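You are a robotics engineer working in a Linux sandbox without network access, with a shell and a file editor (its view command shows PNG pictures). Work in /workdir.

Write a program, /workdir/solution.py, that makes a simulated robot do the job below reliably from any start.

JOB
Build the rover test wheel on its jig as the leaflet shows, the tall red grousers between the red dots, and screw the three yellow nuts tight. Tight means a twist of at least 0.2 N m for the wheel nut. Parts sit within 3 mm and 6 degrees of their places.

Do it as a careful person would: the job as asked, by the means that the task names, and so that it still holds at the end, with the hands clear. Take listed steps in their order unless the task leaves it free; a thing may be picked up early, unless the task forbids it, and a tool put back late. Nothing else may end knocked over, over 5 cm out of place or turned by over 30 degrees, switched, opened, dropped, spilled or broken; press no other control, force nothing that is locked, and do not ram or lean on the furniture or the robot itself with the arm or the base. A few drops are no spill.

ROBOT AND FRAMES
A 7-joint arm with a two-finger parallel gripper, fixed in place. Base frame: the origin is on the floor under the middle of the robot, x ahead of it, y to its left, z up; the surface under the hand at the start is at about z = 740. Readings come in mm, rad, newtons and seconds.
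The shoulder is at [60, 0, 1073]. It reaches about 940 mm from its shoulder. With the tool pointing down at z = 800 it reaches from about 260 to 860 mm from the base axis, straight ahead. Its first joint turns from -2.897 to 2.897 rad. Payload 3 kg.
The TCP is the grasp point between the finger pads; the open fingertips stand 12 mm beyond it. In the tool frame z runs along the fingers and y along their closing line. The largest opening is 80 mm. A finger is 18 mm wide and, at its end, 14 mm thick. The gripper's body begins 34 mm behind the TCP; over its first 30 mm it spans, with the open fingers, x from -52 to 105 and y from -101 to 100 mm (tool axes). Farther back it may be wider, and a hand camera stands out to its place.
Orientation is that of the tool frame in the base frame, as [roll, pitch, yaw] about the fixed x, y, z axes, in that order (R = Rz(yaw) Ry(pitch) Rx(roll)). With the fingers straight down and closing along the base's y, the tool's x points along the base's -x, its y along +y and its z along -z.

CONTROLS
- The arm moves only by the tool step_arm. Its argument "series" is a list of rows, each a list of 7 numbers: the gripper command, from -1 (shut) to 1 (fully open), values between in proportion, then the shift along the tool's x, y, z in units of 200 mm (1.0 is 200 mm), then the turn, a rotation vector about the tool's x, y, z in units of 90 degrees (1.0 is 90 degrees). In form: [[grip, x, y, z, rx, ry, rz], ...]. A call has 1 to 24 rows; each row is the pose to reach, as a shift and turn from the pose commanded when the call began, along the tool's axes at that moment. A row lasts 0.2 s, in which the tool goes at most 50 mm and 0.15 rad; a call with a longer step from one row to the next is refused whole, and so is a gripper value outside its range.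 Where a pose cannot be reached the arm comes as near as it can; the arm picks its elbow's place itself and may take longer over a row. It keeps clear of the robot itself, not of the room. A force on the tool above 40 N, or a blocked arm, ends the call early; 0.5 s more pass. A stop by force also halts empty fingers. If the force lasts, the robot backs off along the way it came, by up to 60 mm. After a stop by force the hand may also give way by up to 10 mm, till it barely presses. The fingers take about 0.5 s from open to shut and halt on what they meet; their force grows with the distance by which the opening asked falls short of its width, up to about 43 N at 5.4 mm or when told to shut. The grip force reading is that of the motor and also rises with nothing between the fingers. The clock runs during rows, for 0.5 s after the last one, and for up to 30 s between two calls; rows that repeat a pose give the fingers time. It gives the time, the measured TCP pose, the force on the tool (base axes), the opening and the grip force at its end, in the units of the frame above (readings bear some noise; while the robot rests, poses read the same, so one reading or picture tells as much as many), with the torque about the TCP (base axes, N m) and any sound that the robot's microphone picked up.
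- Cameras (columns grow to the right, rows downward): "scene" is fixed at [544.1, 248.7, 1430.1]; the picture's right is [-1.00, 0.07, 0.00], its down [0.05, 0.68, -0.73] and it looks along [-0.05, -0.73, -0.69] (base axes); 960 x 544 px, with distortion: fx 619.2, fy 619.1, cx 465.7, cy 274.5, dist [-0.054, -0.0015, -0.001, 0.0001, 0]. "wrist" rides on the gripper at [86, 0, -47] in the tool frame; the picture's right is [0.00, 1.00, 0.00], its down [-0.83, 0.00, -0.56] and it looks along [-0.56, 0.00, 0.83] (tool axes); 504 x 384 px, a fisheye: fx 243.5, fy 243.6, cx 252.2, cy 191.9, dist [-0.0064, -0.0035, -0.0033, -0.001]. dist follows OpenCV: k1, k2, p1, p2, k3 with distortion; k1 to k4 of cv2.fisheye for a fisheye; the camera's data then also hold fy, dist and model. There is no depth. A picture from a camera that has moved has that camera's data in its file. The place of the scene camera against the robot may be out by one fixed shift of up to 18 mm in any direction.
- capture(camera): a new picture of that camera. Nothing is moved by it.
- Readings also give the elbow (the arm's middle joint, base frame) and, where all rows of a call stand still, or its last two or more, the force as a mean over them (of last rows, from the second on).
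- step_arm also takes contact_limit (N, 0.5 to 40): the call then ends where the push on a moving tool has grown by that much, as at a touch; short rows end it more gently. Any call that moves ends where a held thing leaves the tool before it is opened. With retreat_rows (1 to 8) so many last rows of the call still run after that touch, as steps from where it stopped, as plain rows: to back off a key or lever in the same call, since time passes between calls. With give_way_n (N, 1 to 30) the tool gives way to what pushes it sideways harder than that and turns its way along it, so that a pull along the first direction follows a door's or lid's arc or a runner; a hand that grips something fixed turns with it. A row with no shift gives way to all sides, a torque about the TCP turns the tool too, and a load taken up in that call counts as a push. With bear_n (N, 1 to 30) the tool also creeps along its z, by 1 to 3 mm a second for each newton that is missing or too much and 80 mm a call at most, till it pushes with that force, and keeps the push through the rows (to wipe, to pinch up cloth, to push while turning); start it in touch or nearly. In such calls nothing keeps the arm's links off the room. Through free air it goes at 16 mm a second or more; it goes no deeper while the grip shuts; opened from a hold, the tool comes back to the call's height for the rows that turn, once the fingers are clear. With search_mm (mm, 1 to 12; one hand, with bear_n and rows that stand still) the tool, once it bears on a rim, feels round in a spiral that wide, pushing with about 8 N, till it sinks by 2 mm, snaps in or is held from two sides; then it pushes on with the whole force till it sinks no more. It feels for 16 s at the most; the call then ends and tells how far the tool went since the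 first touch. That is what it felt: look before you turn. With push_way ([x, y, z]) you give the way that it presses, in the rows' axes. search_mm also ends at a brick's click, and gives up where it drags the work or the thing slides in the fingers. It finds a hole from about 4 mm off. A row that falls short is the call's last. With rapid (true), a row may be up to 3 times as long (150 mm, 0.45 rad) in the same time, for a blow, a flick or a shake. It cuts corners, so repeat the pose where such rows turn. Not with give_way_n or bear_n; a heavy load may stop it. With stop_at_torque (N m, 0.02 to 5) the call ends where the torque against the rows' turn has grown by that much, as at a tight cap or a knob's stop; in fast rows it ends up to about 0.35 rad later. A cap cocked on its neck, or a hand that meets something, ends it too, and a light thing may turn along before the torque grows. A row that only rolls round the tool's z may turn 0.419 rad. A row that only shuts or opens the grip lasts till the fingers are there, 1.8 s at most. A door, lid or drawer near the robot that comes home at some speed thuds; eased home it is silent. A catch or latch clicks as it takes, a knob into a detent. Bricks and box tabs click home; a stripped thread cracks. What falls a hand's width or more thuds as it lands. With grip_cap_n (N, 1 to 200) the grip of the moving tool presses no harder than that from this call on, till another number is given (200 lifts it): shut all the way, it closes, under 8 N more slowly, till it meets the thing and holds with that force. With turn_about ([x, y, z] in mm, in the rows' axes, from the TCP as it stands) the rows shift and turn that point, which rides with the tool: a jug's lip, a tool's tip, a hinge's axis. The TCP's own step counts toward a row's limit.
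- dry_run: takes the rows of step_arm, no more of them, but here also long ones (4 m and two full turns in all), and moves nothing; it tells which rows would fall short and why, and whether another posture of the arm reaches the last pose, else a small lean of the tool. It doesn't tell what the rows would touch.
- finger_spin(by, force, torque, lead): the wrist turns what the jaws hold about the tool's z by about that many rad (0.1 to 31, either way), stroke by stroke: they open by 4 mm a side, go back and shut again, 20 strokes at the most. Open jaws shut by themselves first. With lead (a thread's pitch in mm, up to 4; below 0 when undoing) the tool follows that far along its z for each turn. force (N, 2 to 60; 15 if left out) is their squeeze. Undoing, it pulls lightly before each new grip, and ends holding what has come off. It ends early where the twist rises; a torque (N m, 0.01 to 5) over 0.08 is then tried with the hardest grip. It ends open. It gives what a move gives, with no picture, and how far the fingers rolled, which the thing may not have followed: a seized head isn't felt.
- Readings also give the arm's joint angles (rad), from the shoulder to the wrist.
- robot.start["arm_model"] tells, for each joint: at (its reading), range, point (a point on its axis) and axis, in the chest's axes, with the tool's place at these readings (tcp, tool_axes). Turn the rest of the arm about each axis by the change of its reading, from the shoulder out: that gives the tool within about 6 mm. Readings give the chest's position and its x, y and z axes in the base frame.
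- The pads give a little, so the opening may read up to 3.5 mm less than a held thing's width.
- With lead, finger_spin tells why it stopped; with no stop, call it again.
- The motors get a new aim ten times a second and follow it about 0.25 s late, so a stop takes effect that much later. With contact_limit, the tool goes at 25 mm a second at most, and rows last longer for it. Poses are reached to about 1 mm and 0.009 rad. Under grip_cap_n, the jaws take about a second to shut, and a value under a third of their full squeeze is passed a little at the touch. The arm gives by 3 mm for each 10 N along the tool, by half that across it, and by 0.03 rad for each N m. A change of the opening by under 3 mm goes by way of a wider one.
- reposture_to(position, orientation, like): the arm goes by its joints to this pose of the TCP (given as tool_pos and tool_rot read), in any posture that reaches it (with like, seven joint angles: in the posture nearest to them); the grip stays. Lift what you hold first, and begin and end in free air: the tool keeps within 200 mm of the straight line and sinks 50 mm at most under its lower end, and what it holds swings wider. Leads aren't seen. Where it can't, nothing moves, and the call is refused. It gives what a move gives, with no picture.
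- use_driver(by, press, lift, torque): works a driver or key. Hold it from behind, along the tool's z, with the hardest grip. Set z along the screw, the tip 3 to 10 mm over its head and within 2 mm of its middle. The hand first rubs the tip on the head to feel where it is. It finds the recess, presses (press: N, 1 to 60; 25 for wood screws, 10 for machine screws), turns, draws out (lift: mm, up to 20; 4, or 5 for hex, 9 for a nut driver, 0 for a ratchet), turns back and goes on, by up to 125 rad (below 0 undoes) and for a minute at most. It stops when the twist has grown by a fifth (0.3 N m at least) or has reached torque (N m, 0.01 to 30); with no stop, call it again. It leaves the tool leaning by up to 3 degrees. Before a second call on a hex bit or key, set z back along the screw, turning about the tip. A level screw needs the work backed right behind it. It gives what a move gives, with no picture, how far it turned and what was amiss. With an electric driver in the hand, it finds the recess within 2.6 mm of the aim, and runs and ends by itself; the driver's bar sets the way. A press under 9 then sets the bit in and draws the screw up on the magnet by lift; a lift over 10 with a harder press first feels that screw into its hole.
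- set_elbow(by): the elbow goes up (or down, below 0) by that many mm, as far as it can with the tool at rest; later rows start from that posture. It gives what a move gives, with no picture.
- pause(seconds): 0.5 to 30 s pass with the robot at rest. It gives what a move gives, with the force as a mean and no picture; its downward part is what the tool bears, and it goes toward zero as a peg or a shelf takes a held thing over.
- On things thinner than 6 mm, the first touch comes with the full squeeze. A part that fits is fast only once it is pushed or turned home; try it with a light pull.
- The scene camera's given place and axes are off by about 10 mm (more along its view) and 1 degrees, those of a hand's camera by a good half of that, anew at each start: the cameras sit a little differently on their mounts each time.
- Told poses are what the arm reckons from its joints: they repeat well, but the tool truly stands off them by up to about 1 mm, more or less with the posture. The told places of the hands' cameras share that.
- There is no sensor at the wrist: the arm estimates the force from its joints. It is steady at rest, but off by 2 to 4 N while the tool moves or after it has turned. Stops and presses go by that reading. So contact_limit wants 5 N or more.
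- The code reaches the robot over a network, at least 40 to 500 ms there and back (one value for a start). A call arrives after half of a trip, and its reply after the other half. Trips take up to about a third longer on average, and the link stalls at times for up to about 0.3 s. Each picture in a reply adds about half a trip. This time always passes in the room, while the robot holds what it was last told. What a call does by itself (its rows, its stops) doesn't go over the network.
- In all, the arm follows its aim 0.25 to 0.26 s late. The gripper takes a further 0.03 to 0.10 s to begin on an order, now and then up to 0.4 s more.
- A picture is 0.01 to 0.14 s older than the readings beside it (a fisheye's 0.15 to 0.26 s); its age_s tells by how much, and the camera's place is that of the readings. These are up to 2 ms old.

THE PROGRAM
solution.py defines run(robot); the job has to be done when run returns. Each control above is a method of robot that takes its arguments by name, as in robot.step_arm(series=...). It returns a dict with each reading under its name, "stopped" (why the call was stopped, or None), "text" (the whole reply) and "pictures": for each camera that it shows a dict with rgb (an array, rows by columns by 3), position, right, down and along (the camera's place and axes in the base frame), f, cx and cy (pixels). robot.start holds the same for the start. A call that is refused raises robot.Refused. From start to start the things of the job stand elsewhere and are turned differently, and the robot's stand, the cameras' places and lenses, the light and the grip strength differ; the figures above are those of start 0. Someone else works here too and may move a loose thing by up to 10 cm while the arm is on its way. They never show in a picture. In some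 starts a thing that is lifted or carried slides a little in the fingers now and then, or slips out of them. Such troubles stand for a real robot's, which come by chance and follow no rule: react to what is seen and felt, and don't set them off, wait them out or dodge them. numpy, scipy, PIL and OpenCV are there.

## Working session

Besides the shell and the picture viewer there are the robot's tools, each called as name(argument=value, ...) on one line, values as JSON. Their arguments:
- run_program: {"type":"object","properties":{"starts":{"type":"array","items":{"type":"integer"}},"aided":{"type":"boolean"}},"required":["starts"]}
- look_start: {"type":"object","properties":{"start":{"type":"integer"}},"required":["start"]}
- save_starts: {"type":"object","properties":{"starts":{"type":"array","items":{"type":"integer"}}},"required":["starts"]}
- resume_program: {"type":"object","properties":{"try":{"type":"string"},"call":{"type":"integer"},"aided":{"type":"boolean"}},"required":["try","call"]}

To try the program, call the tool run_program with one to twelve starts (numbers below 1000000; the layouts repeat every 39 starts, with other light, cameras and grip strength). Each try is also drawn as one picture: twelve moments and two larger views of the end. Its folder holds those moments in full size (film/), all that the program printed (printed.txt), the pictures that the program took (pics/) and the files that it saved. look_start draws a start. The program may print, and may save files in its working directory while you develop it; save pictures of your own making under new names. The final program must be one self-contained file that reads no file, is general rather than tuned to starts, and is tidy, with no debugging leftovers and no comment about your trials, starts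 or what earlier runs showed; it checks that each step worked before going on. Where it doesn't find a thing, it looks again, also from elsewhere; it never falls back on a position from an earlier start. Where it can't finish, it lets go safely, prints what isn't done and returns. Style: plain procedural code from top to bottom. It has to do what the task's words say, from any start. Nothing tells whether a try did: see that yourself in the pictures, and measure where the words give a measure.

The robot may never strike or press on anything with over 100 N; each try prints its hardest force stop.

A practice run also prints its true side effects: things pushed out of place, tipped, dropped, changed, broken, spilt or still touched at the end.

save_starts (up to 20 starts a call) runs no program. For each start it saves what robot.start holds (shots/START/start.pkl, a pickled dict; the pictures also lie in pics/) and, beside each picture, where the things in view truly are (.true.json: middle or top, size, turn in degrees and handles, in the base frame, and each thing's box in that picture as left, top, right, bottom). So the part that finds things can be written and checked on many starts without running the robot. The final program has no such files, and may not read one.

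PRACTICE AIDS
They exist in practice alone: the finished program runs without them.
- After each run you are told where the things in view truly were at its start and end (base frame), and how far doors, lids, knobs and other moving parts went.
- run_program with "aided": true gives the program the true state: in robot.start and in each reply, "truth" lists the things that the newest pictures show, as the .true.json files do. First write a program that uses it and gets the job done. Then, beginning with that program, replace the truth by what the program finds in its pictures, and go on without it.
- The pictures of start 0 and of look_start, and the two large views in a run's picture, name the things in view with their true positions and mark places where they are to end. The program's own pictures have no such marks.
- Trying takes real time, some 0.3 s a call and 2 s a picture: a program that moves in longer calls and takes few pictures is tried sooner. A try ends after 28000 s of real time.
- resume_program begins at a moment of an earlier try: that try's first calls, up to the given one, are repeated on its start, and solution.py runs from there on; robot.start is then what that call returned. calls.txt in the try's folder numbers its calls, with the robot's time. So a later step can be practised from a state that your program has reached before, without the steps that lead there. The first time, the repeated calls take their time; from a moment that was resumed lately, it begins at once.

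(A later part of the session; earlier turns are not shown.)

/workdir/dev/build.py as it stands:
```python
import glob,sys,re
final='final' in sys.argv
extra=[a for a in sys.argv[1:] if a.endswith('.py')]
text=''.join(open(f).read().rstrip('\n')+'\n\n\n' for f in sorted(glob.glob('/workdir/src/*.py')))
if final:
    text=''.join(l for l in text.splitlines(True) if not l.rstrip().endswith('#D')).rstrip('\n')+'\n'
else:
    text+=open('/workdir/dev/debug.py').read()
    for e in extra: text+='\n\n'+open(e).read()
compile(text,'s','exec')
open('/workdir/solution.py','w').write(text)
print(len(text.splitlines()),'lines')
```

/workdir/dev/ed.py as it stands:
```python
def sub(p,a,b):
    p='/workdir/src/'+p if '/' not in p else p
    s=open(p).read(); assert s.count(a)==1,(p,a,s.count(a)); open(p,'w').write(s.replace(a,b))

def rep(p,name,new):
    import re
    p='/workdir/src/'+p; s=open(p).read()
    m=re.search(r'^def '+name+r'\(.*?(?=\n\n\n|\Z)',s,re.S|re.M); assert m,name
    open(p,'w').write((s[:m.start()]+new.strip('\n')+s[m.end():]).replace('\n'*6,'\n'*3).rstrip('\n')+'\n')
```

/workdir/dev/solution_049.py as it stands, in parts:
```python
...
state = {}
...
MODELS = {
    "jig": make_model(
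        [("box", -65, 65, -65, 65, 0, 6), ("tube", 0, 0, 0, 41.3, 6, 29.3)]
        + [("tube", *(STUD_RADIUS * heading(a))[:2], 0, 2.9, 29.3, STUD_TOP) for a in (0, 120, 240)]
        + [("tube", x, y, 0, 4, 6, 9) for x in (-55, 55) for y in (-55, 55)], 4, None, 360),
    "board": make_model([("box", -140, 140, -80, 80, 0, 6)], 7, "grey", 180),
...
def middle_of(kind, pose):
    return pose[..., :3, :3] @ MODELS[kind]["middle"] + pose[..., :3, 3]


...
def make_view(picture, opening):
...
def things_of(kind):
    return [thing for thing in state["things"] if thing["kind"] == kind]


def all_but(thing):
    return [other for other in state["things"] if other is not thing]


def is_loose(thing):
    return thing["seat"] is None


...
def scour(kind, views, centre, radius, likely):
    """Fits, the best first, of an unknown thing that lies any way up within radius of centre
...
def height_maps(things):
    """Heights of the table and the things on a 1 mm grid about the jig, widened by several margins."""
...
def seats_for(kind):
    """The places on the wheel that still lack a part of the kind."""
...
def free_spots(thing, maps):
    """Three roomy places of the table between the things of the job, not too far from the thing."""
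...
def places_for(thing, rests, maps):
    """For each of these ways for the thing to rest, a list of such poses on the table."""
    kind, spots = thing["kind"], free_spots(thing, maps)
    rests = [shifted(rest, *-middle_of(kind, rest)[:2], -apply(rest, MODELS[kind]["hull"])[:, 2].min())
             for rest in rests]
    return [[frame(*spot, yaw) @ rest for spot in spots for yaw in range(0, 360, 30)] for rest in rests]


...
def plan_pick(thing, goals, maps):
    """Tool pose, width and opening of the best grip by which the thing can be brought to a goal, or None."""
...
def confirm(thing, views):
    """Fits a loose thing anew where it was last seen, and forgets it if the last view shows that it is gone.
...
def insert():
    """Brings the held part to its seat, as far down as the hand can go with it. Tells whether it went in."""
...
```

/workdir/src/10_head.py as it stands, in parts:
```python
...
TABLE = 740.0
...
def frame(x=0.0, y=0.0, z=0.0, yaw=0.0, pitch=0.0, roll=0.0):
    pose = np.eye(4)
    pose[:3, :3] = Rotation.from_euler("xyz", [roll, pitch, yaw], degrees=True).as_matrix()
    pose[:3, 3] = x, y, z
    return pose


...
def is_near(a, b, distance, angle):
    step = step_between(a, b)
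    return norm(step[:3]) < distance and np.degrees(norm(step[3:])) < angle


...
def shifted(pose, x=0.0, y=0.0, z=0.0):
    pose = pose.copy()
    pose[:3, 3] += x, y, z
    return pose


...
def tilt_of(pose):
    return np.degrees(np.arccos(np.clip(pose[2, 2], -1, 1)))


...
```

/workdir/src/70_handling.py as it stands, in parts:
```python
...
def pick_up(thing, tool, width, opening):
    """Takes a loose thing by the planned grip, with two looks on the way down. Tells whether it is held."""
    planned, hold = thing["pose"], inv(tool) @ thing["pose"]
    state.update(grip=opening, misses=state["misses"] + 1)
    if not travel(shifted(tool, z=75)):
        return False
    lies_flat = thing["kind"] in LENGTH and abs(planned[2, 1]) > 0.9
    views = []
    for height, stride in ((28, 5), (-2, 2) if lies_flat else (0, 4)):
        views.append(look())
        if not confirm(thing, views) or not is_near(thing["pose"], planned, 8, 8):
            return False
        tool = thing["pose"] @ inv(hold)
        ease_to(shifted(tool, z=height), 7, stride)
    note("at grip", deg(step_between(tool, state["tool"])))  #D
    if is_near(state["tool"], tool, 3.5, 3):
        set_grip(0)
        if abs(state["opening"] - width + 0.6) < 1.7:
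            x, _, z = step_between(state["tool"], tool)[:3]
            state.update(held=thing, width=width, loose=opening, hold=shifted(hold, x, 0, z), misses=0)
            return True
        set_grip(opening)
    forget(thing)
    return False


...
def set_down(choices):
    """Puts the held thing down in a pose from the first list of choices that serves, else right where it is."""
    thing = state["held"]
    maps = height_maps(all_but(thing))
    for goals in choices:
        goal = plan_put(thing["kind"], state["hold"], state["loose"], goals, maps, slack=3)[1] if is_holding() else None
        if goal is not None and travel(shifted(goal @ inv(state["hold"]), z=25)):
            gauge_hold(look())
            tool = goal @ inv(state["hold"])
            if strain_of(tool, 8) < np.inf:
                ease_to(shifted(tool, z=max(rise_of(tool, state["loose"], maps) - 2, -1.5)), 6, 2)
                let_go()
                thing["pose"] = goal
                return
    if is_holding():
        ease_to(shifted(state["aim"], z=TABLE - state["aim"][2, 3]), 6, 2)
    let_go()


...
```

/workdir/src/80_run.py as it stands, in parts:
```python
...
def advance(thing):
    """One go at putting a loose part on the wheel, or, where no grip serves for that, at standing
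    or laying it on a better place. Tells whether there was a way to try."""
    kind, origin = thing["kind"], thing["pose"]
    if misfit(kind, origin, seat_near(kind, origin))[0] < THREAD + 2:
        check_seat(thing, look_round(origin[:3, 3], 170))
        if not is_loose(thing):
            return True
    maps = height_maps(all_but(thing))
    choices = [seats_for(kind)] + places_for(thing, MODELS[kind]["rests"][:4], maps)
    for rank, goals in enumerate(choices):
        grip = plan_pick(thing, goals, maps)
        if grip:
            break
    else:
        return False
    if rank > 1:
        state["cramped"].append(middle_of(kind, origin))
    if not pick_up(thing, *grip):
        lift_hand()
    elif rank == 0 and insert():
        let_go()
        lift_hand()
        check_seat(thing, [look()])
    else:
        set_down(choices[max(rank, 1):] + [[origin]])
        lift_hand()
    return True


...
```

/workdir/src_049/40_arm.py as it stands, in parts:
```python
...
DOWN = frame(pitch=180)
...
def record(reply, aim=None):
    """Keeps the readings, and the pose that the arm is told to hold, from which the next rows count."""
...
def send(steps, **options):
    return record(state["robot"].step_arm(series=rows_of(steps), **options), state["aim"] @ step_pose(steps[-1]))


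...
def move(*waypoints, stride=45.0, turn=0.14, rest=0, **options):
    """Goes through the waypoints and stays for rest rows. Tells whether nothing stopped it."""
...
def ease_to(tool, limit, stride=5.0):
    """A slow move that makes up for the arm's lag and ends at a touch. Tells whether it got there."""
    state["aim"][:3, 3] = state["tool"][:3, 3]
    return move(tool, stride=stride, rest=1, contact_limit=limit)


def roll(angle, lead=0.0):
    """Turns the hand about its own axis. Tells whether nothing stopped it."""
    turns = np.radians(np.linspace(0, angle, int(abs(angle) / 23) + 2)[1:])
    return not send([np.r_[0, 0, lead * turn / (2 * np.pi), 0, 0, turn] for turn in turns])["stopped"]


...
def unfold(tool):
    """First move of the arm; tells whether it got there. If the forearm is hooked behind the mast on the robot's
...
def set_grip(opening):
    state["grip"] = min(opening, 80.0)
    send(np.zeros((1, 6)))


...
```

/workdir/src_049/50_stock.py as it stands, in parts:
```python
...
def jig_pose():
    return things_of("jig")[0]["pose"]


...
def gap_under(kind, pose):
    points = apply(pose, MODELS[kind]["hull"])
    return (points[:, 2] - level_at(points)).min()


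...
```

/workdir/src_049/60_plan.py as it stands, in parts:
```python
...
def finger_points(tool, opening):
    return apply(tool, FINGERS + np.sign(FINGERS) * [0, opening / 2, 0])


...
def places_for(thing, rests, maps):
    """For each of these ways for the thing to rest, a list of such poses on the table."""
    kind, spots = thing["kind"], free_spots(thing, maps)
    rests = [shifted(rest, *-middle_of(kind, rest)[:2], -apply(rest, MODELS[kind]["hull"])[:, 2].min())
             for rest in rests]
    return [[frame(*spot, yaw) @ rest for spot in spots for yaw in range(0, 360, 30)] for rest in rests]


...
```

View /workdir/dev/m52001.png

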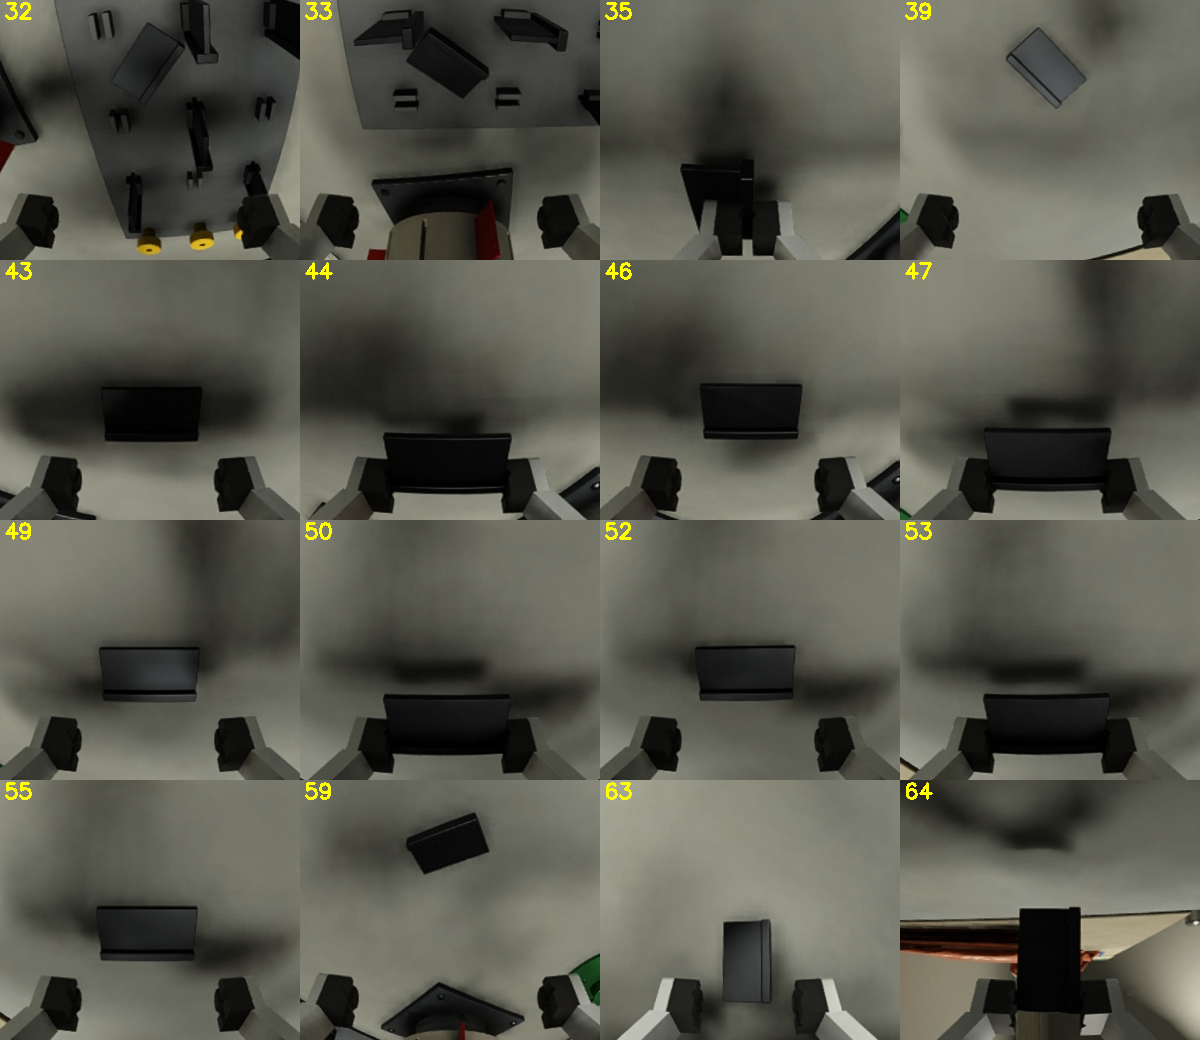

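```bash
cd /workdir && sed -n '187,256p' runs/049_start52001/calls.txt | awk '{printf "%s:%s:%s ",$1,$2,substr($4,1,4)}'; echo; cat > dev/t40.py <<'E'
import sys,pickle,json,glob,cv2,numpy as np
sys.path.insert(0,'/workdir/dev'); import solution_049 as S
from solution_049 import *
np.set_printoptions(precision=2,suppress=True,linewidth=200)
with open('/workdir/runs/050_start52001/views.pkl','rb') as f:
    while True:
        d=pickle.load(f)
        if d['n']>=116: break
state.update(d); S.can_reach=lambda *a:True
fs=sorted(glob.glob('/workdir/runs/049_start52001/pics/*wrist.png'),key=lambda f:int(f.split('/')[-1].split('_')[0]))[1:]
def V(i,op=80):
    p=json.load(open(fs[i].replace('.png','.json'))); p['rgb']=cv2.imread(fs[i])[...,::-1]; return make_view(p,op)
th=[t for t in things_of('low') if is_loose(t)][0]; state['things']=all_but(th)
F=scour('low',[V(i) for i in (39,40,41)],np.array([8,485,750.]),25,[])
th['pose']=F[0]['pose']; state['things'].append(th)
def show():
    print(middle_of('low',th['pose']),th['pose'][2,:3])
    maps=height_maps(all_but(th)); print(' spots',np.array(free_spots(th,maps))[:,:2].tolist())
    ch=[seats_for('low')]+places_for(th,MODELS['low']['rests'][:4],maps)
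    for r,g in enumerate(ch):
        p=plan_pick(th,g,maps); print('  rank',r,p and (p[1:],p[0][:3,2]))
        if p: break
show()
for a in (42,45,48,51):
    vs=[V(a,58),V(a+1,58)]
    if a>42:
        state['things']=all_but(th); th['pose']=scour('low',vs,np.r_[vs[1]['tool'][:2,3],745],20,[])[0]['pose']; state['things'].append(th)
    print(a,confirm(th,vs)); show()
E
cd dev; python3 t40.py
```

```text
187:378.0:capt 188:387.5:dry_ 189:387.7:dry_ 190:393.7:step 191:394.6:step 192:394.9:capt 193:398.0:step 194:398.9:step 195:399.1:capt 196:403.6:step 197:405.3:step 198:405.6:dry_ 199:410.8:step 200:411.7:step 201:411.9:capt 202:416.4:step 203:417.5:step 204:419.0:step 205:420.8:dry_ 206:423.3:step 207:424.3:step 208:424.5:capt 209:427.7:step 210:428.6:step 211:428.9:capt 212:433.3:step 213:435.0:step 214:435.2:dry_ 215:440.4:step 216:441.3:step 217:441.6:capt 218:446.1:step 219:447.2:step 220:448.8:step 221:450.8:dry_ 222:453.1:step 223:454.0:step 224:454.2:capt 225:457.4:step 226:458.3:step 227:458.6:capt 228:462.8:step 229:464.4:step 230:464.7:dry_ 231:469.9:step 232:470.8:step 233:471.0:capt 234:475.4:step 235:476.5:step 236:478.1:step 237:480.0:dry_ 238:482.4:step 239:483.3:step 240:483.5:capt 241:486.8:step 242:487.7:step 243:488.0:capt 244:492.3:step 245:493.9:step 246:494.2:dry_ 247:497.8:step 248:498.7:step 249:498.9:capt 250:503.4:step 251:504.6:step 252:506.2:step 253:508.2:dry_ 254:510.8:step 255:511.7:step 256:511.9:capt 
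[  7.61 489.2  742.73] [-0.16  0.99  0.  ]
 spots [[25.960728946639406, 506.4265290484677], [-34.039271053360594, 526.4265290484677], [-94.0392710533606, 546.4265290484677]]
  rank 0 None
  rank 1 ((25.5, 38.5), array([ 0.74,  0.2 , -0.64]))
42 True
[  7.58 489.5  742.33] [-0.16  0.99  0.  ]
 spots [[25.960728946639406, 506.4265290484677], [-34.039271053360594, 526.4265290484677], [-94.0392710533606, 546.4265290484677]]
  rank 0 None
  rank 1 None
  rank 2 ((45, 58.0), array([ 0.,  0., -1.]))
45 True
[ 26.41 506.49 742.83] [-0.16  0.99  0.  ]
 spots [[25.960728946639406, 506.4265290484677], [-34.039271053360594, 526.4265290484677], [-94.0392710533606, 546.4265290484677]]
  rank 0 None
  rank 1 ((25.5, 38.5), array([-0.21,  0.37, -0.91]))
48 True
[-32.45 525.78 743.1 ] [-0.16  0.99  0.  ]
 spots [[-34.039271053360594, 526.4265290484677], [-94.0392710533606, 546.4265290484677], [25.960728946639406, 506.4265290484677]]
  rank 0 None
  rank 1 ((25.5, 38.5), array([ 0.22,  0.36, -0.91]))
51 True
[-32.88 527.59 742.92] [-0.16  0.99  0.  ]
 spots [[-34.039271053360594, 526.4265290484677], [-94.0392710533606, 546.4265290484677], [-114.0392710533606, 586.4265290484677]]
  rank 0 None
  rank 1 ((25.5, 38.5), array([ 0.61, -0.36, -0.71]))
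```

```bash
cd /workdir/dev && sed -e '/^show()/,$d' t40.py > t41.py && cat >> t41.py <<'E'
for kind in ('low','tall'):
  th['kind']=kind
  rest=MODELS[kind]['rests'][1]
  for dz in (-1,-.5,-.25,0,.25,.5):
    out=[]
    for yaw in (0,60,150,270):
        th['pose']=frame(26,506,740+dz,yaw)@rest
        maps=height_maps(all_but(th)); g=places_for(th,MODELS[kind]['rests'][:1],maps)[0]
        p=plan_pick(th,g,maps); out.append(p and (p[1],round(np.degrees(np.arccos(-p[0][2,2])))))
    print(kind,dz,middle_of(kind,th['pose'])[2].round(2),out)
print(jig_pose()[:3,3], middle_of('tall',places_for(th,MODELS[kind]['rests'][:2],maps)[1][0]))
E
python3 t41.py
```

```text
low -1 742.48 [(25.5, 50), (25.5, 50), (25.5, 50), (25.5, 50)]
low -0.5 742.98 [(25.5, 25), (25.5, 25), (25.5, 25), (25.5, 45)]
low -0.25 743.23 [(25.5, 25), (25.5, 25), (25.5, 25), (25.5, 45)]
low 0 743.48 [(25.5, 25), (25.5, 25), (25.5, 25), (25.5, 45)]
low 0.25 743.73 [(25.5, 25), (25.5, 25), (25.5, 25), (25.5, 45)]
low 0.5 743.98 [(25.5, 25), (25.5, 25), (25.5, 25), (25.5, 45)]
tall -1 742.37 [(37.5, 50), (37.5, 50), (37.5, 50), (37.5, 50)]
tall -0.5 742.87 [(37.5, 25), (37.5, 25), (37.5, 25), (37.5, 45)]
tall -0.25 743.12 [(37.5, 25), (37.5, 25), (37.5, 25), (37.5, 45)]
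tall 0 743.37 [(37.5, 25), (37.5, 25), (37.5, 25), (37.5, 45)]
tall 0.25 743.62 [(37.5, 25), (37.5, 25), (37.5, 25), (37.5, 45)]
tall 0.5 743.87 [(37.5, 25), (37.5, 25), (37.5, 25), (37.5, 45)]
[ 85.96 686.43 738.77] [ 25.96 506.43 742.14]
```

```bash
cd /workdir && cat > solution.py <<'E'
def run(robot):
    print(robot.start["text"][:700].replace("\n"," | "))
E
```

```text
(no output)
```

resume_program(try="049_start52001", call=261)

```text
start 52001: the program ran to its end; ended at 522 s after 0 calls; force stops 1, the hardest at 40 N; side effects: none; picture: runs/051_start52001/film.png
truly, at the start (base frame, mm): hub flange middle [58.0, 559.0, 752.0], turned 120.0 degrees; slotted rim middle [-96.0, 606.0, 765.0], turned -5.0 degrees; tall grouser middle [269.0, 560.0, 768.0], turned 83.0 degrees; low grouser middle [217.0, 560.0, 768.0], turned 83.0 degrees; low grouser middle [320.0, 548.0, 768.0], turned 83.0 degrees; tall grouser middle [329.0, 620.0, 768.0], turned 83.0 degrees; low grouser middle [225.0, 627.0, 768.0], turned 83.0 degrees; low grouser middle [277.0, 621.0, 768.0], turned 83.0 degrees; tall grouser middle [234.0, 699.0, 768.0], turned 83.0 degrees; low grouser middle [285.0, 687.0, 768.0], turned 83.0 degrees; low grouser middle [336.0, 681.0, 768.0], turned 83.0 degrees; keeper disc middle [-74.0, 783.0, 748.0], turned -164.0 degrees; wheel nut middle [210.0, 476.0, 759.0], turned -144.0 degrees; wheel nut middle [267.0, 472.0, 759.0], turned 140.0 degrees; wheel nut middle [315.0, 477.0, 759.0], turned 173.0 degrees; parts board middle [273.0, 588.0, 748.0], turned -7.0 degrees
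truly, at the end (base frame, mm): hub flange middle [85.0, 687.0, 782.0], turned -120.0 degrees; slotted rim middle [85.0, 687.0, 803.0], turned 1.0 degrees; low grouser middle [218.0, 568.0, 768.0], turned 82.0 degrees; low grouser middle [321.0, 552.0, 768.0], turned 82.0 degrees; tall grouser middle [145.0, 655.0, 805.0], turned -29.0 degrees; low grouser middle [-92.0, 547.0, 744.0], turned 59.0 degrees; low grouser middle [279.0, 625.0, 768.0], turned 82.0 degrees; tall grouser middle [84.0, 754.0, 805.0], turned 93.0 degrees; low grouser middle [289.0, 692.0, 768.0], turned 84.0 degrees; low grouser middle [340.0, 684.0, 768.0], turned 81.0 degrees; keeper disc middle [-74.0, 783.0, 748.0], turned -164.0 degrees; parts board middle [274.0, 593.0, 748.0], turned -8.0 degrees; folded orange t-shirt middle [-448.0, 826.0, 769.0], turned 1.0 degrees
t: 521.6 | tool_pos: [-96.0, 539.6, 751.6] | tool_rot: [-3.142, 0.002, 1.04] | contact_force: [0.6, 0.8, -0.7] | mean force: [-0.1, -0.6, 2.65] | torque: [-0.06, 0.16, 0.17] | opening: 53.9 | grasp_force: 0.2 | joint angles: [1.623, 0.637, 0.201, 2.121, -0.298, 0.412, -2.122] | elbow: [29.9, 252.1, 1279.0] | joints allow a turn about the tool's z of: [4.014, -1.92] | chest position: [0.1, 0.1, 1072.8] | chest axes: [[1.0, 0.0, 0.0], [0.0, 1.0, 0.0], [0.0, 0.0, 1.0]] | stops so far: 1, the hardest at 40 N | stopped in row 1: the force on the tool passed its limit at 40 N (the readings are from after the stop); the commanded pose is now the measured one
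```

```bash
cd /workdir && cp dev/solution_049.py solution.py
```

```text
(no output)
```

```bash
cd /workdir && cat > dev/x_rub.py <<'E'
def run(robot):
    state.update(robot=robot, grip=58.0, mount=np.zeros(6), camera_shift=np.zeros(3), things=[], held=None)
    record(robot.start)
    unfold(frame(20, 440, 900, 150) @ DOWN)
    for unload in (0, 1):
        for yaw, lean in ((180, 0), (240, 0), (180, 25), (180, -45)):
            out = []
            for depth in (1.5, 2.5, 3.5):
                T = frame(20, 440, 760, yaw) @ DOWN @ frame(pitch=lean)
                T = shifted(T, z=TABLE - finger_points(T, 58)[:, 2].min())
                state['grip'] = 58.0
                move(shifted(T, z=60), shifted(T, z=28), rest=2)
                ok = ease_to(shifted(T, z=-depth), 7, 2)
                a, m = state['aim'][2, 3] - T[2, 3], state['tool'][2, 3] - T[2, 3]
                if unload:
                    move(shifted(state['aim'], z=1.0))
                m2 = state['tool'][2, 3] - T[2, 3]
                state['grip'] = 25.0
                r = send(np.zeros((1, 6)))
                out.append('%s a%.1f m%.1f %.1f %.1f F%.0f %s' % ('ok' if ok else 'T', a, m, m2, state['tool'][2, 3] - T[2, 3], r['contact_force'][2], (r['stopped'] or '')[55:68]))
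                move(shifted(state['aim'], z=50), stride=15)
            print(unload, yaw, lean, ' | '.join(out))
E
python3 dev/build.py dev/x_rub.py
```

```text
1771 lines
```

run_program(starts=[52001], aided=true)

```text
start 52001: the program ran to its end; ended at 217 s after 110 calls; force stops 4, the hardest at 40 N; side effects: none; picture: runs/052_start52001/film.png
truly, at the start (base frame, mm): hub flange middle [58.0, 559.0, 752.0], turned 120.0 degrees; slotted rim middle [-96.0, 606.0, 765.0], turned -5.0 degrees; tall grouser middle [269.0, 560.0, 768.0], turned 83.0 degrees; low grouser middle [217.0, 560.0, 768.0], turned 83.0 degrees; low grouser middle [320.0, 548.0, 768.0], turned 83.0 degrees; tall grouser middle [329.0, 620.0, 768.0], turned 83.0 degrees; low grouser middle [225.0, 627.0, 768.0], turned 83.0 degrees; low grouser middle [277.0, 621.0, 768.0], turned 83.0 degrees; tall grouser middle [234.0, 699.0, 768.0], turned 83.0 degrees; low grouser middle [285.0, 687.0, 768.0], turned 83.0 degrees; low grouser middle [336.0, 681.0, 768.0], turned 83.0 degrees; keeper disc middle [-74.0, 783.0, 748.0], turned -164.0 degrees; wheel nut middle [210.0, 476.0, 759.0], turned -144.0 degrees; wheel nut middle [267.0, 472.0, 759.0], turned 140.0 degrees; wheel nut middle [315.0, 477.0, 759.0], turned 173.0 degrees; parts board middle [273.0, 588.0, 748.0], turned -7.0 degrees
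truly, at the end (base frame, mm): hub flange middle [58.0, 559.0, 752.0], turned 120.0 degrees; slotted rim middle [-96.0, 606.0, 765.0], turned -5.0 degrees; tall grouser middle [269.0, 560.0, 768.0], turned 83.0 degrees; low grouser middle [217.0, 560.0, 768.0], turned 83.0 degrees; low grouser middle [320.0, 548.0, 768.0], turned 83.0 degrees; tall grouser middle [329.0, 620.0, 768.0], turned 83.0 degrees; low grouser middle [225.0, 627.0, 768.0], turned 83.0 degrees; low grouser middle [277.0, 621.0, 768.0], turned 83.0 degrees; tall grouser middle [234.0, 699.0, 768.0], turned 83.0 degrees; low grouser middle [285.0, 687.0, 768.0], turned 83.0 degrees; low grouser middle [336.0, 681.0, 768.0], turned 83.0 degrees; keeper disc middle [-74.0, 783.0, 748.0], turned -164.0 degrees; parts board middle [273.0, 588.0, 748.0], turned -7.0 degrees
0 180 0 ok a-1.5 m-0.4 -0.4 -0.7 F3  | ok a-2.5 m-0.5 -0.5 -0.5 F3 t at 40 N (th | T a-0.3 m-0.3 -0.3 -0.3 F0 
0 240 0 ok a-1.5 m-0.5 -0.5 -0.5 F1  | ok a-2.5 m-0.7 -0.7 -0.7 F3  | T a-0.7 m-0.7 -0.7 -0.7 F-0 
0 180 25 ok a-1.5 m-0.6 -0.6 -0.6 F1 t at 40 N (th | T a-0.6 m-0.6 -0.6 -0.6 F1  | T a-0.5 m-0.5 -0.5 -0.5 F0 
0 180 -45 T a16.5 m16.5 16.5 16.5 F-1  | T a16.0 m16.0 16.0 16.4 F1  | T a16.8 m16.8 16.8 16.9 F-1 
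1 180 0 ok a-1.5 m-0.6 -0.5 -0.5 F-1  | T a-0.7 m-0.7 0.4 0.4 F0  | T a-0.6 m-0.6 0.5 0.5 F-1 
1 240 0 ok a-1.5 m-0.7 -0.6 -0.6 F1  | ok a-2.5 m-0.7 -0.7 -0.3 F-0 t at 40 N (th | T a-0.6 m-0.6 0.7 0.6 F-1 
1 180 25 ok a-1.5 m-0.6 0.6 -0.4 F-0  | T a-0.6 m-0.6 0.4 0.4 F1  | T a-0.7 m-0.7 0.5 0.5 F-1 
1 180 -45 T a16.0 m16.0 17.1 17.1 F0  | T a16.0 m16.0 17.1 17.1 F-1  | T a16.7 m16.7 17.7 17.6 F0
```

```bash
cd /workdir && cp dev/solution_049.py solution.py
```

```text
(no output)
```

```bash
cd /workdir && python3 - <<'E'
exec(open('dev/ed.py').read())
sub('40_arm.py','def roll(angle','''def relieve():
    """Stops pressing down, since fingers that bear on the table jam as they open or shut."""
    give = state["tool"][2, 3] - state["aim"][2, 3]
    if give > 0.2:
        move(shifted(state["aim"], z=give), rest=1)


def roll(angle''')
sub('70_handling.py','''    if is_near(state["tool"], tool, 3.5, 3):
        set_grip(0)''','''    if is_near(state["tool"], tool, 3.5, 3):
        if lies_flat:
            relieve()
        set_grip(0)''')
sub('70_handling.py','''- 2, -1.5)), 6, 2)
''','''- 2, -1.5)), 6, 2)
                relieve()
''')
sub('60_plan.py','[[frame(*spot, yaw) @ rest for spot','[[frame(*spot[:2], TABLE, yaw) @ rest for spot')
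sub('80_run.py','''    kind, origin = thing["kind"], thing["pose"]
''','''    kind, origin = thing["kind"], thing["pose"]
    if tilt_of(origin) > 60 and -2.5 < gap_under(kind, origin) < 0:
        thing["pose"] = shifted(origin, z=-gap_under(kind, origin))
''')
sub('dev/x_rub.py',"move(shifted(state['aim'], z=1.0))","relieve()")
sub('dev/x_rub.py',"unload in (0, 1)","unload in (1, 1)")
sub('dev/x_rub.py',"(180, -45)","(180, 45)")
sub('dev/x_rub.py',"(1.5, 2.5, 3.5)","(1.0, 1.5, 2.0, 2.4)")
E
python3 dev/build.py dev/x_rub.py; cat dev/x_drop3.py
```

```text
1783 lines
_move = move
_budget = dict(flange=1, rim=1, keeper=1, tall=1, low=1, nut=1)
_skip = {}
def move(*w, **o):
    h = state['held']
    if h and o.get('stride') == 35 and len(w) > 6 and _budget.get(h['kind'], 0) > 0 and tilt_of(h['pose']) < 5:
        rng = np.random.default_rng(int(abs(h['pose'][0, 3] * 1000)))
        if count_done(h['kind']) >= _skip.setdefault(h['kind'], rng.integers(COUNT[h['kind']])):
            _budget[h['kind']] -= 1
            poses = path_through([state['aim'], *w], 35, 0.148)
            k = rng.integers(4, len(poses) - 3)
            start = state['aim']
            first = max(0, k - 18)
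            while first > 0:
                n = min(first, 20)
                send(steps_to(start, poses[:n])); start = poses[n - 1]; poses = poses[n:]; first -= n; k -= n
            rows = rows_of(steps_to(start, poses[:k + 3]))
            for r in rows[k:]:
                r[0] = (state['width'] + 24) / 40 - 1
            record(state['robot'].step_arm(series=rows))
            note('PRACTICE DROP', h['kind'], k, len(poses))
            set_grip(0)
            return False
    return _move(*w, **o)
```

run_program(starts=[52001], aided=true)

```text
start 52001: the program ran to its end; ended at 299 s after 149 calls; force stops 1, the hardest at 40 N; side effects: none; picture: runs/053_start52001/film.png
truly, at the start (base frame, mm): hub flange middle [58.0, 559.0, 752.0], turned 120.0 degrees; slotted rim middle [-96.0, 606.0, 765.0], turned -5.0 degrees; tall grouser middle [269.0, 560.0, 768.0], turned 83.0 degrees; low grouser middle [217.0, 560.0, 768.0], turned 83.0 degrees; low grouser middle [320.0, 548.0, 768.0], turned 83.0 degrees; tall grouser middle [329.0, 620.0, 768.0], turned 83.0 degrees; low grouser middle [225.0, 627.0, 768.0], turned 83.0 degrees; low grouser middle [277.0, 621.0, 768.0], turned 83.0 degrees; tall grouser middle [234.0, 699.0, 768.0], turned 83.0 degrees; low grouser middle [285.0, 687.0, 768.0], turned 83.0 degrees; low grouser middle [336.0, 681.0, 768.0], turned 83.0 degrees; keeper disc middle [-74.0, 783.0, 748.0], turned -164.0 degrees; wheel nut middle [210.0, 476.0, 759.0], turned -144.0 degrees; wheel nut middle [267.0, 472.0, 759.0], turned 140.0 degrees; wheel nut middle [315.0, 477.0, 759.0], turned 173.0 degrees; parts board middle [273.0, 588.0, 748.0], turned -7.0 degrees
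truly, at the end (base frame, mm): hub flange middle [58.0, 559.0, 752.0], turned 120.0 degrees; slotted rim middle [-96.0, 606.0, 765.0], turned -5.0 degrees; tall grouser middle [269.0, 560.0, 768.0], turned 83.0 degrees; low grouser middle [217.0, 560.0, 768.0], turned 83.0 degrees; low grouser middle [320.0, 548.0, 768.0], turned 83.0 degrees; tall grouser middle [329.0, 620.0, 768.0], turned 83.0 degrees; low grouser middle [225.0, 627.0, 768.0], turned 83.0 degrees; low grouser middle [277.0, 621.0, 768.0], turned 83.0 degrees; tall grouser middle [234.0, 699.0, 768.0], turned 83.0 degrees; low grouser middle [285.0, 687.0, 768.0], turned 83.0 degrees; low grouser middle [336.0, 681.0, 768.0], turned 83.0 degrees; keeper disc middle [-74.0, 783.0, 748.0], turned -164.0 degrees; wheel nut middle [210.0, 476.0, 759.0], turned -144.0 degrees; wheel nut middle [267.0, 472.0, 759.0], turned 140.0 degrees; wheel nut middle [315.0, 477.0, 759.0], turned 173.0 degrees; parts board middle [273.0, 588.0, 748.0], turned -7.0 degrees
1 180 0 ok a-1.0 m-0.5 -0.5 -0.5 F0  | T a-0.5 m-0.5 -0.5 0.0 F-0 t at 40 N (th | T a-0.4 m-0.4 -0.4 -0.4 F1  | T a-0.6 m-0.6 -0.6 -0.6 F0 
1 240 0 ok a-1.0 m-0.7 -0.7 -0.7 F-1  | ok a-1.5 m-0.7 -0.6 -0.6 F-0  | T a-0.6 m-0.6 -0.6 -0.6 F0  | ok a-2.4 m-0.5 -0.5 -0.5 F-2 
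1 180 25 ok a-1.0 m-0.6 -0.6 -0.6 F-0  | ok a-1.5 m-0.8 -0.8 -0.8 F1  | T a-0.6 m-0.6 -0.6 -0.6 F-0  | T a-0.6 m-0.6 -0.6 -0.6 F0 
1 180 45 ok a-1.0 m-0.4 -0.4 -0.4 F2  | ok a-1.5 m-0.4 -0.4 -0.4 F1  | T a-0.5 m-0.5 -0.5 -0.5 F0  | ok a-2.4 m-0.7 -0.6 -0.6 F0 
1 180 0 ok a-1.0 m-0.7 -0.6 -0.5 F0  | ok a-1.5 m-0.6 -0.5 -0.6 F-1  | ok a-2.0 m-0.6 -0.6 -0.6 F-0  | T a-0.6 m-0.6 -0.6 -0.6 F0 
1 240 0 ok a-1.0 m-0.5 -0.4 -0.4 F0  | T a-0.7 m-0.7 -0.7 -0.7 F1  | ok a-2.0 m-0.8 -0.7 -0.7 F-0  | T a-0.7 m-0.7 -0.7 -0.7 F-0 
1 180 25 ok a-1.0 m-0.9 -0.9 -0.9 F-0  | ok a-1.5 m-0.6 -0.6 -0.6 F-1  | T a-0.8 m-0.8 -0.8 -0.8 F1  | T a-0.7 m-0.7 -0.7 -0.7 F1 
1 180 45 ok a-1.0 m-0.7 -0.6 -0.6 F-1  | ok a-1.5 m-0.5 -0.4 -0.5 F1  | ok a-2.0 m-0.5 -0.4 -0.4 F0  | ok a-2.4 m-0.5 -0.4 -0.4 F-1
```

```bash
cd /workdir && cp dev/solution_049.py solution.py
```

```text
(no output)
```

```bash
cd /workdir && python3 - <<'E'
exec(open('dev/ed.py').read())
rep('40_arm.py','relieve','''
def relieve():
    """Comes just clear of what the hand presses on: fingers that bear on the table jam as they open or shut."""
    give = max(0, state["tool"][2, 3] - state["aim"][2, 3])
    move(shifted(state["aim"], z=give + 0.3), rest=1)
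''')
open('dev/x_drop4.py','w').write(open('dev/x_drop3.py').read().replace("dict(flange=1, rim=1, keeper=1, tall=1, low=1, nut=1)","dict(tall=2, low=3, nut=1)").replace("_skip = {}","_skip = dict(tall=0, low=0)"))
E
python3 dev/build.py dev/x_drop4.py
```

```text
1784 lines
```

run_program(starts=[52001,52003,52008,52011], aided=true)

```text
start 52001: the program ran to its end; ended at 2204 s after 917 calls; force stops 0; side effects: none; picture: runs/054_start52001/film.png
truly, at the start (base frame, mm): hub flange middle [58.0, 559.0, 752.0], turned 120.0 degrees; slotted rim middle [-96.0, 606.0, 765.0], turned -5.0 degrees; tall grouser middle [269.0, 560.0, 768.0], turned 83.0 degrees; low grouser middle [217.0, 560.0, 768.0], turned 83.0 degrees; low grouser middle [320.0, 548.0, 768.0], turned 83.0 degrees; tall grouser middle [329.0, 620.0, 768.0], turned 83.0 degrees; low grouser middle [225.0, 627.0, 768.0], turned 83.0 degrees; low grouser middle [277.0, 621.0, 768.0], turned 83.0 degrees; tall grouser middle [234.0, 699.0, 768.0], turned 83.0 degrees; low grouser middle [285.0, 687.0, 768.0], turned 83.0 degrees; low grouser middle [336.0, 681.0, 768.0], turned 83.0 degrees; keeper disc middle [-74.0, 783.0, 748.0], turned -164.0 degrees; wheel nut middle [210.0, 476.0, 759.0], turned -144.0 degrees; wheel nut middle [267.0, 472.0, 759.0], turned 140.0 degrees; wheel nut middle [315.0, 477.0, 759.0], turned 173.0 degrees; parts board middle [273.0, 588.0, 748.0], turned -7.0 degrees
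truly, at the end (base frame, mm): slotted rim middle [85.0, 687.0, 803.0], turned -120.0 degrees; tall grouser middle [85.0, 754.0, 805.0], turned 90.0 degrees; low grouser middle [107.0, 629.0, 805.0], turned -70.0 degrees; low grouser middle [24.0, 697.0, 805.0], turned 171.0 degrees; tall grouser middle [144.0, 654.0, 805.0], turned -30.0 degrees; low grouser middle [146.0, 698.0, 805.0], turned 11.0 degrees; low grouser middle [125.0, 735.0, 805.0], turned 51.0 degrees; tall grouser middle [28.0, 653.0, 805.0], turned -150.0 degrees; low grouser middle [65.0, 629.0, 805.0], turned -109.0 degrees; low grouser middle [46.0, 734.0, 805.0], turned 131.0 degrees; keeper disc middle [85.0, 687.0, 836.0], turned -120.0 degrees; wheel nut middle [113.0, 671.0, 845.0], turned 29.0 degrees; wheel nut middle [85.0, 719.0, 845.0], turned -65.0 degrees; wheel nut middle [57.0, 671.0, 845.0], turned 89.0 degrees; wheel leaflet middle [86.0, 997.0, 873.0], turned 0.0 degrees; parts board middle [273.0, 588.0, 748.0], turned -7.0 degrees
A tall grouser has slipped out of the fingers.
A tall grouser has slipped out of the fingers.
A low grouser has slipped out of the fingers.
A low grouser has slipped out of the fingers.
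A low grouser has slipped out of the fingers.
A low grouser has slipped out of the fingers.
A wheel nut has slipped out of the fingers.
The wheel is built and its three nuts are tight.

start 52003: the program ran to its end; ended at 759 s after 297 calls; force stops 0; side effects: none; picture: runs/054_start52003/film.png
truly, at the start (base frame, mm): hub flange middle [506.0, 663.0, 752.0], turned -58.0 degrees; slotted rim middle [198.0, 539.0, 765.0], turned -85.0 degrees; tall grouser middle [505.0, 450.0, 768.0], turned 42.0 degrees; low grouser middle [466.0, 484.0, 768.0], turned 42.0 degrees; low grouser middle [536.0, 408.0, 768.0], turned 42.0 degrees; tall grouser middle [590.0, 457.0, 768.0], turned 42.0 degrees; low grouser middle [515.0, 529.0, 768.0], turned 42.0 degrees; low grouser middle [550.0, 491.0, 768.0], turned 42.0 degrees; tall grouser middle [569.0, 578.0, 768.0], turned 42.0 degrees; low grouser middle [600.0, 536.0, 768.0], turned 42.0 degrees; low grouser middle [635.0, 498.0, 768.0], turned 42.0 degrees; keeper disc middle [257.0, 742.0, 748.0], turned 176.0 degrees; wheel nut middle [412.0, 439.0, 759.0], turned 132.0 degrees; wheel nut middle [449.0, 398.0, 759.0], turned 132.0 degrees; wheel nut middle [474.0, 350.0, 759.0], turned 52.0 degrees
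truly, at the end (base frame, mm): hub flange middle [370.0, 602.0, 782.0], turned -45.0 degrees; slotted rim middle [370.0, 602.0, 803.0], turned -45.0 degrees; tall grouser middle [388.0, 537.0, 805.0], turned -75.0 degrees; low grouser middle [466.0, 484.0, 768.0], turned 42.0 degrees; low grouser middle [536.0, 408.0, 768.0], turned 42.0 degrees; tall grouser middle [305.0, 619.0, 805.0], turned 166.0 degrees; low grouser middle [515.0, 529.0, 768.0], turned 42.0 degrees; low grouser middle [550.0, 491.0, 768.0], turned 42.0 degrees; tall grouser middle [393.0, 672.0, 750.0], turned 62.0 degrees; low grouser middle [600.0, 536.0, 768.0], turned 42.0 degrees; low grouser middle [635.0, 498.0, 768.0], turned 42.0 degrees; keeper disc middle [255.0, 757.0, 748.0], turned 173.0 degrees; wheel nut middle [412.0, 439.0, 759.0], turned 132.0 degrees; wheel nut middle [449.0, 398.0, 759.0], turned 132.0 degrees; wheel nut middle [474.0, 350.0, 759.0], turned 52.0 degrees; wheel leaflet middle [593.0, 812.0, 873.0], turned -46.0 degrees
A tall grouser has slipped out of the fingers.
A tall grouser has slipped out of the fingers.
A tall grouser has slipped out of the fingers.
A tall grouser has slipped out of the fingers.
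Not done: tall grouser, only 2 of 3 fitted.
Not done: low grouser, only 0 of 6 fitted.
Not done: keeper disc, only 0 of 1 fitted.
Not done: wheel nut, only 0 of 3 fitted.

start 52008: the program ran to its end; ended at 1708 s after 794 calls; force stops 0; side effects: none; picture: runs/054_start52008/film.png
truly, at the start (base frame, mm): hub flange middle [493.0, -613.0, 752.0], turned -115.0 degrees; slotted rim middle [266.0, -323.0, 765.0], turned 94.0 degrees; tall grouser middle [279.0, -640.0, 768.0], turned -38.0 degrees; low grouser middle [307.0, -595.0, 768.0], turned -38.0 degrees; low grouser middle [243.0, -677.0, 768.0], turned -38.0 degrees; tall grouser middle [301.0, -722.0, 768.0], turned -38.0 degrees; low grouser middle [360.0, -636.0, 768.0], turned -38.0 degrees; low grouser middle [328.0, -677.0, 768.0], turned -38.0 degrees; tall grouser middle [417.0, -680.0, 768.0], turned -38.0 degrees; low grouser middle [381.0, -718.0, 768.0], turned -38.0 degrees; low grouser middle [349.0, -759.0, 768.0], turned -38.0 degrees; keeper disc middle [530.0, -388.0, 748.0], turned -82.0 degrees; wheel nut middle [263.0, -555.0, 759.0], turned -67.0 degrees; wheel nut middle [219.0, -593.0, 759.0], turned 52.0 degrees; wheel nut middle [193.0, -627.0, 759.0], turned -112.0 degrees; sample tin middle [69.0, -712.0, 757.0], turned -128.0 degrees
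truly, at the end (base frame, mm): slotted rim middle [390.0, -510.0, 803.0], turned -15.0 degrees; tall grouser middle [438.0, -557.0, 805.0], turned -45.0 degrees; low grouser middle [441.0, -474.0, 805.0], turned 33.0 degrees; low grouser middle [396.0, -571.0, 805.0], turned -84.0 degrees; tall grouser middle [325.0, -528.0, 805.0], turned -165.0 degrees; low grouser middle [356.0, -561.0, 805.0], turned -125.0 degrees; low grouser middle [364.0, -454.0, 805.0], turned 116.0 degrees; tall grouser middle [408.0, -445.0, 805.0], turned 75.0 degrees; low grouser middle [452.0, -515.0, 805.0], turned -5.0 degrees; low grouser middle [334.0, -484.0, 805.0], turned 155.0 degrees; keeper disc middle [390.0, -510.0, 836.0], turned 105.0 degrees; wheel nut middle [399.0, -480.0, 845.0], turned 139.0 degrees; wheel nut middle [413.0, -533.0, 845.0], turned -113.0 degrees; wheel nut middle [359.0, -519.0, 845.0], turned -20.0 degrees; wheel leaflet middle [604.0, -724.0, 873.0], turned -135.0 degrees; parts board middle [301.0, -658.0, 748.0], turned -127.0 degrees
A slotted rim is no longer where it was seen.
A tall grouser has slipped out of the fingers.
A tall grouser has slipped out of the fingers.
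A low grouser has slipped out of the fingers.
A low grouser has slipped out of the fingers.
A low grouser has slipped out of the fingers.
A wheel nut has slipped out of the fingers.
The wheel is built and its three nuts are tight.

start 52011: the program ran to its end; ended at 1346 s after 491 calls; force stops 0; side effects: none; picture: runs/054_start52011/film.png
truly, at the start (base frame, mm): hub flange middle [873.0, 97.0, 752.0], turned -59.0 degrees; slotted rim middle [513.0, 144.0, 765.0], turned 142.0 degrees; tall grouser middle [642.0, -97.0, 768.0], turned 1.0 degrees; low grouser middle [636.0, -45.0, 768.0], turned 1.0 degrees; low grouser middle [638.0, -149.0, 768.0], turned 1.0 degrees; tall grouser middle [710.0, -148.0, 768.0], turned 1.0 degrees; low grouser middle [703.0, -44.0, 768.0], turned 1.0 degrees; low grouser middle [704.0, -96.0, 768.0], turned 1.0 degrees; tall grouser middle [776.0, -43.0, 768.0], turned 1.0 degrees; low grouser middle [771.0, -96.0, 768.0], turned 1.0 degrees; low grouser middle [771.0, -148.0, 768.0], turned 1.0 degrees; keeper disc middle [804.0, 330.0, 748.0], turned 3.0 degrees; wheel nut middle [553.0, -27.0, 759.0], turned 163.0 degrees; wheel nut middle [549.0, -106.0, 759.0], turned 156.0 degrees; wheel nut middle [567.0, -153.0, 759.0], turned 91.0 degrees; parts board middle [671.0, -97.0, 748.0], turned -89.0 degrees
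truly, at the end (base frame, mm): hub flange middle [736.0, 65.0, 782.0], turned 30.0 degrees; slotted rim middle [736.0, 65.0, 803.0], turned -90.0 degrees; tall grouser middle [709.0, -40.0, 813.0], turned 0.0 degrees; low grouser middle [636.0, -45.0, 768.0], turned 1.0 degrees; low grouser middle [638.0, -149.0, 768.0], turned 1.0 degrees; tall grouser middle [804.0, 64.0, 805.0], turned 0.0 degrees; low grouser middle [703.0, -43.0, 768.0], turned 1.0 degrees; low grouser middle [704.0, -96.0, 768.0], turned 1.0 degrees; tall grouser middle [703.0, 123.0, 805.0], turned 120.0 degrees; low grouser middle [771.0, -96.0, 768.0], turned 1.0 degrees; low grouser middle [771.0, -147.0, 768.0], turned 1.0 degrees; keeper disc middle [804.0, 330.0, 748.0], turned 3.0 degrees; wheel nut middle [553.0, -27.0, 759.0], turned 163.0 degrees; wheel nut middle [549.0, -106.0, 759.0], turned 156.0 degrees; wheel nut middle [567.0, -153.0, 759.0], turned 91.0 degrees; parts board middle [671.0, -97.0, 748.0], turned -89.0 degrees
A hub flange has slipped out of the fingers.
A tall grouser has slipped out of the fingers.
A tall grouser has slipped out of the fingers.
Not done: tall grouser, only 2 of 3 fitted.
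Not done: low grouser, only 0 of 6 fitted.
Not done: keeper disc, only 0 of 1 fitted.
Not done: wheel nut, only 0 of 3 fitted.
```

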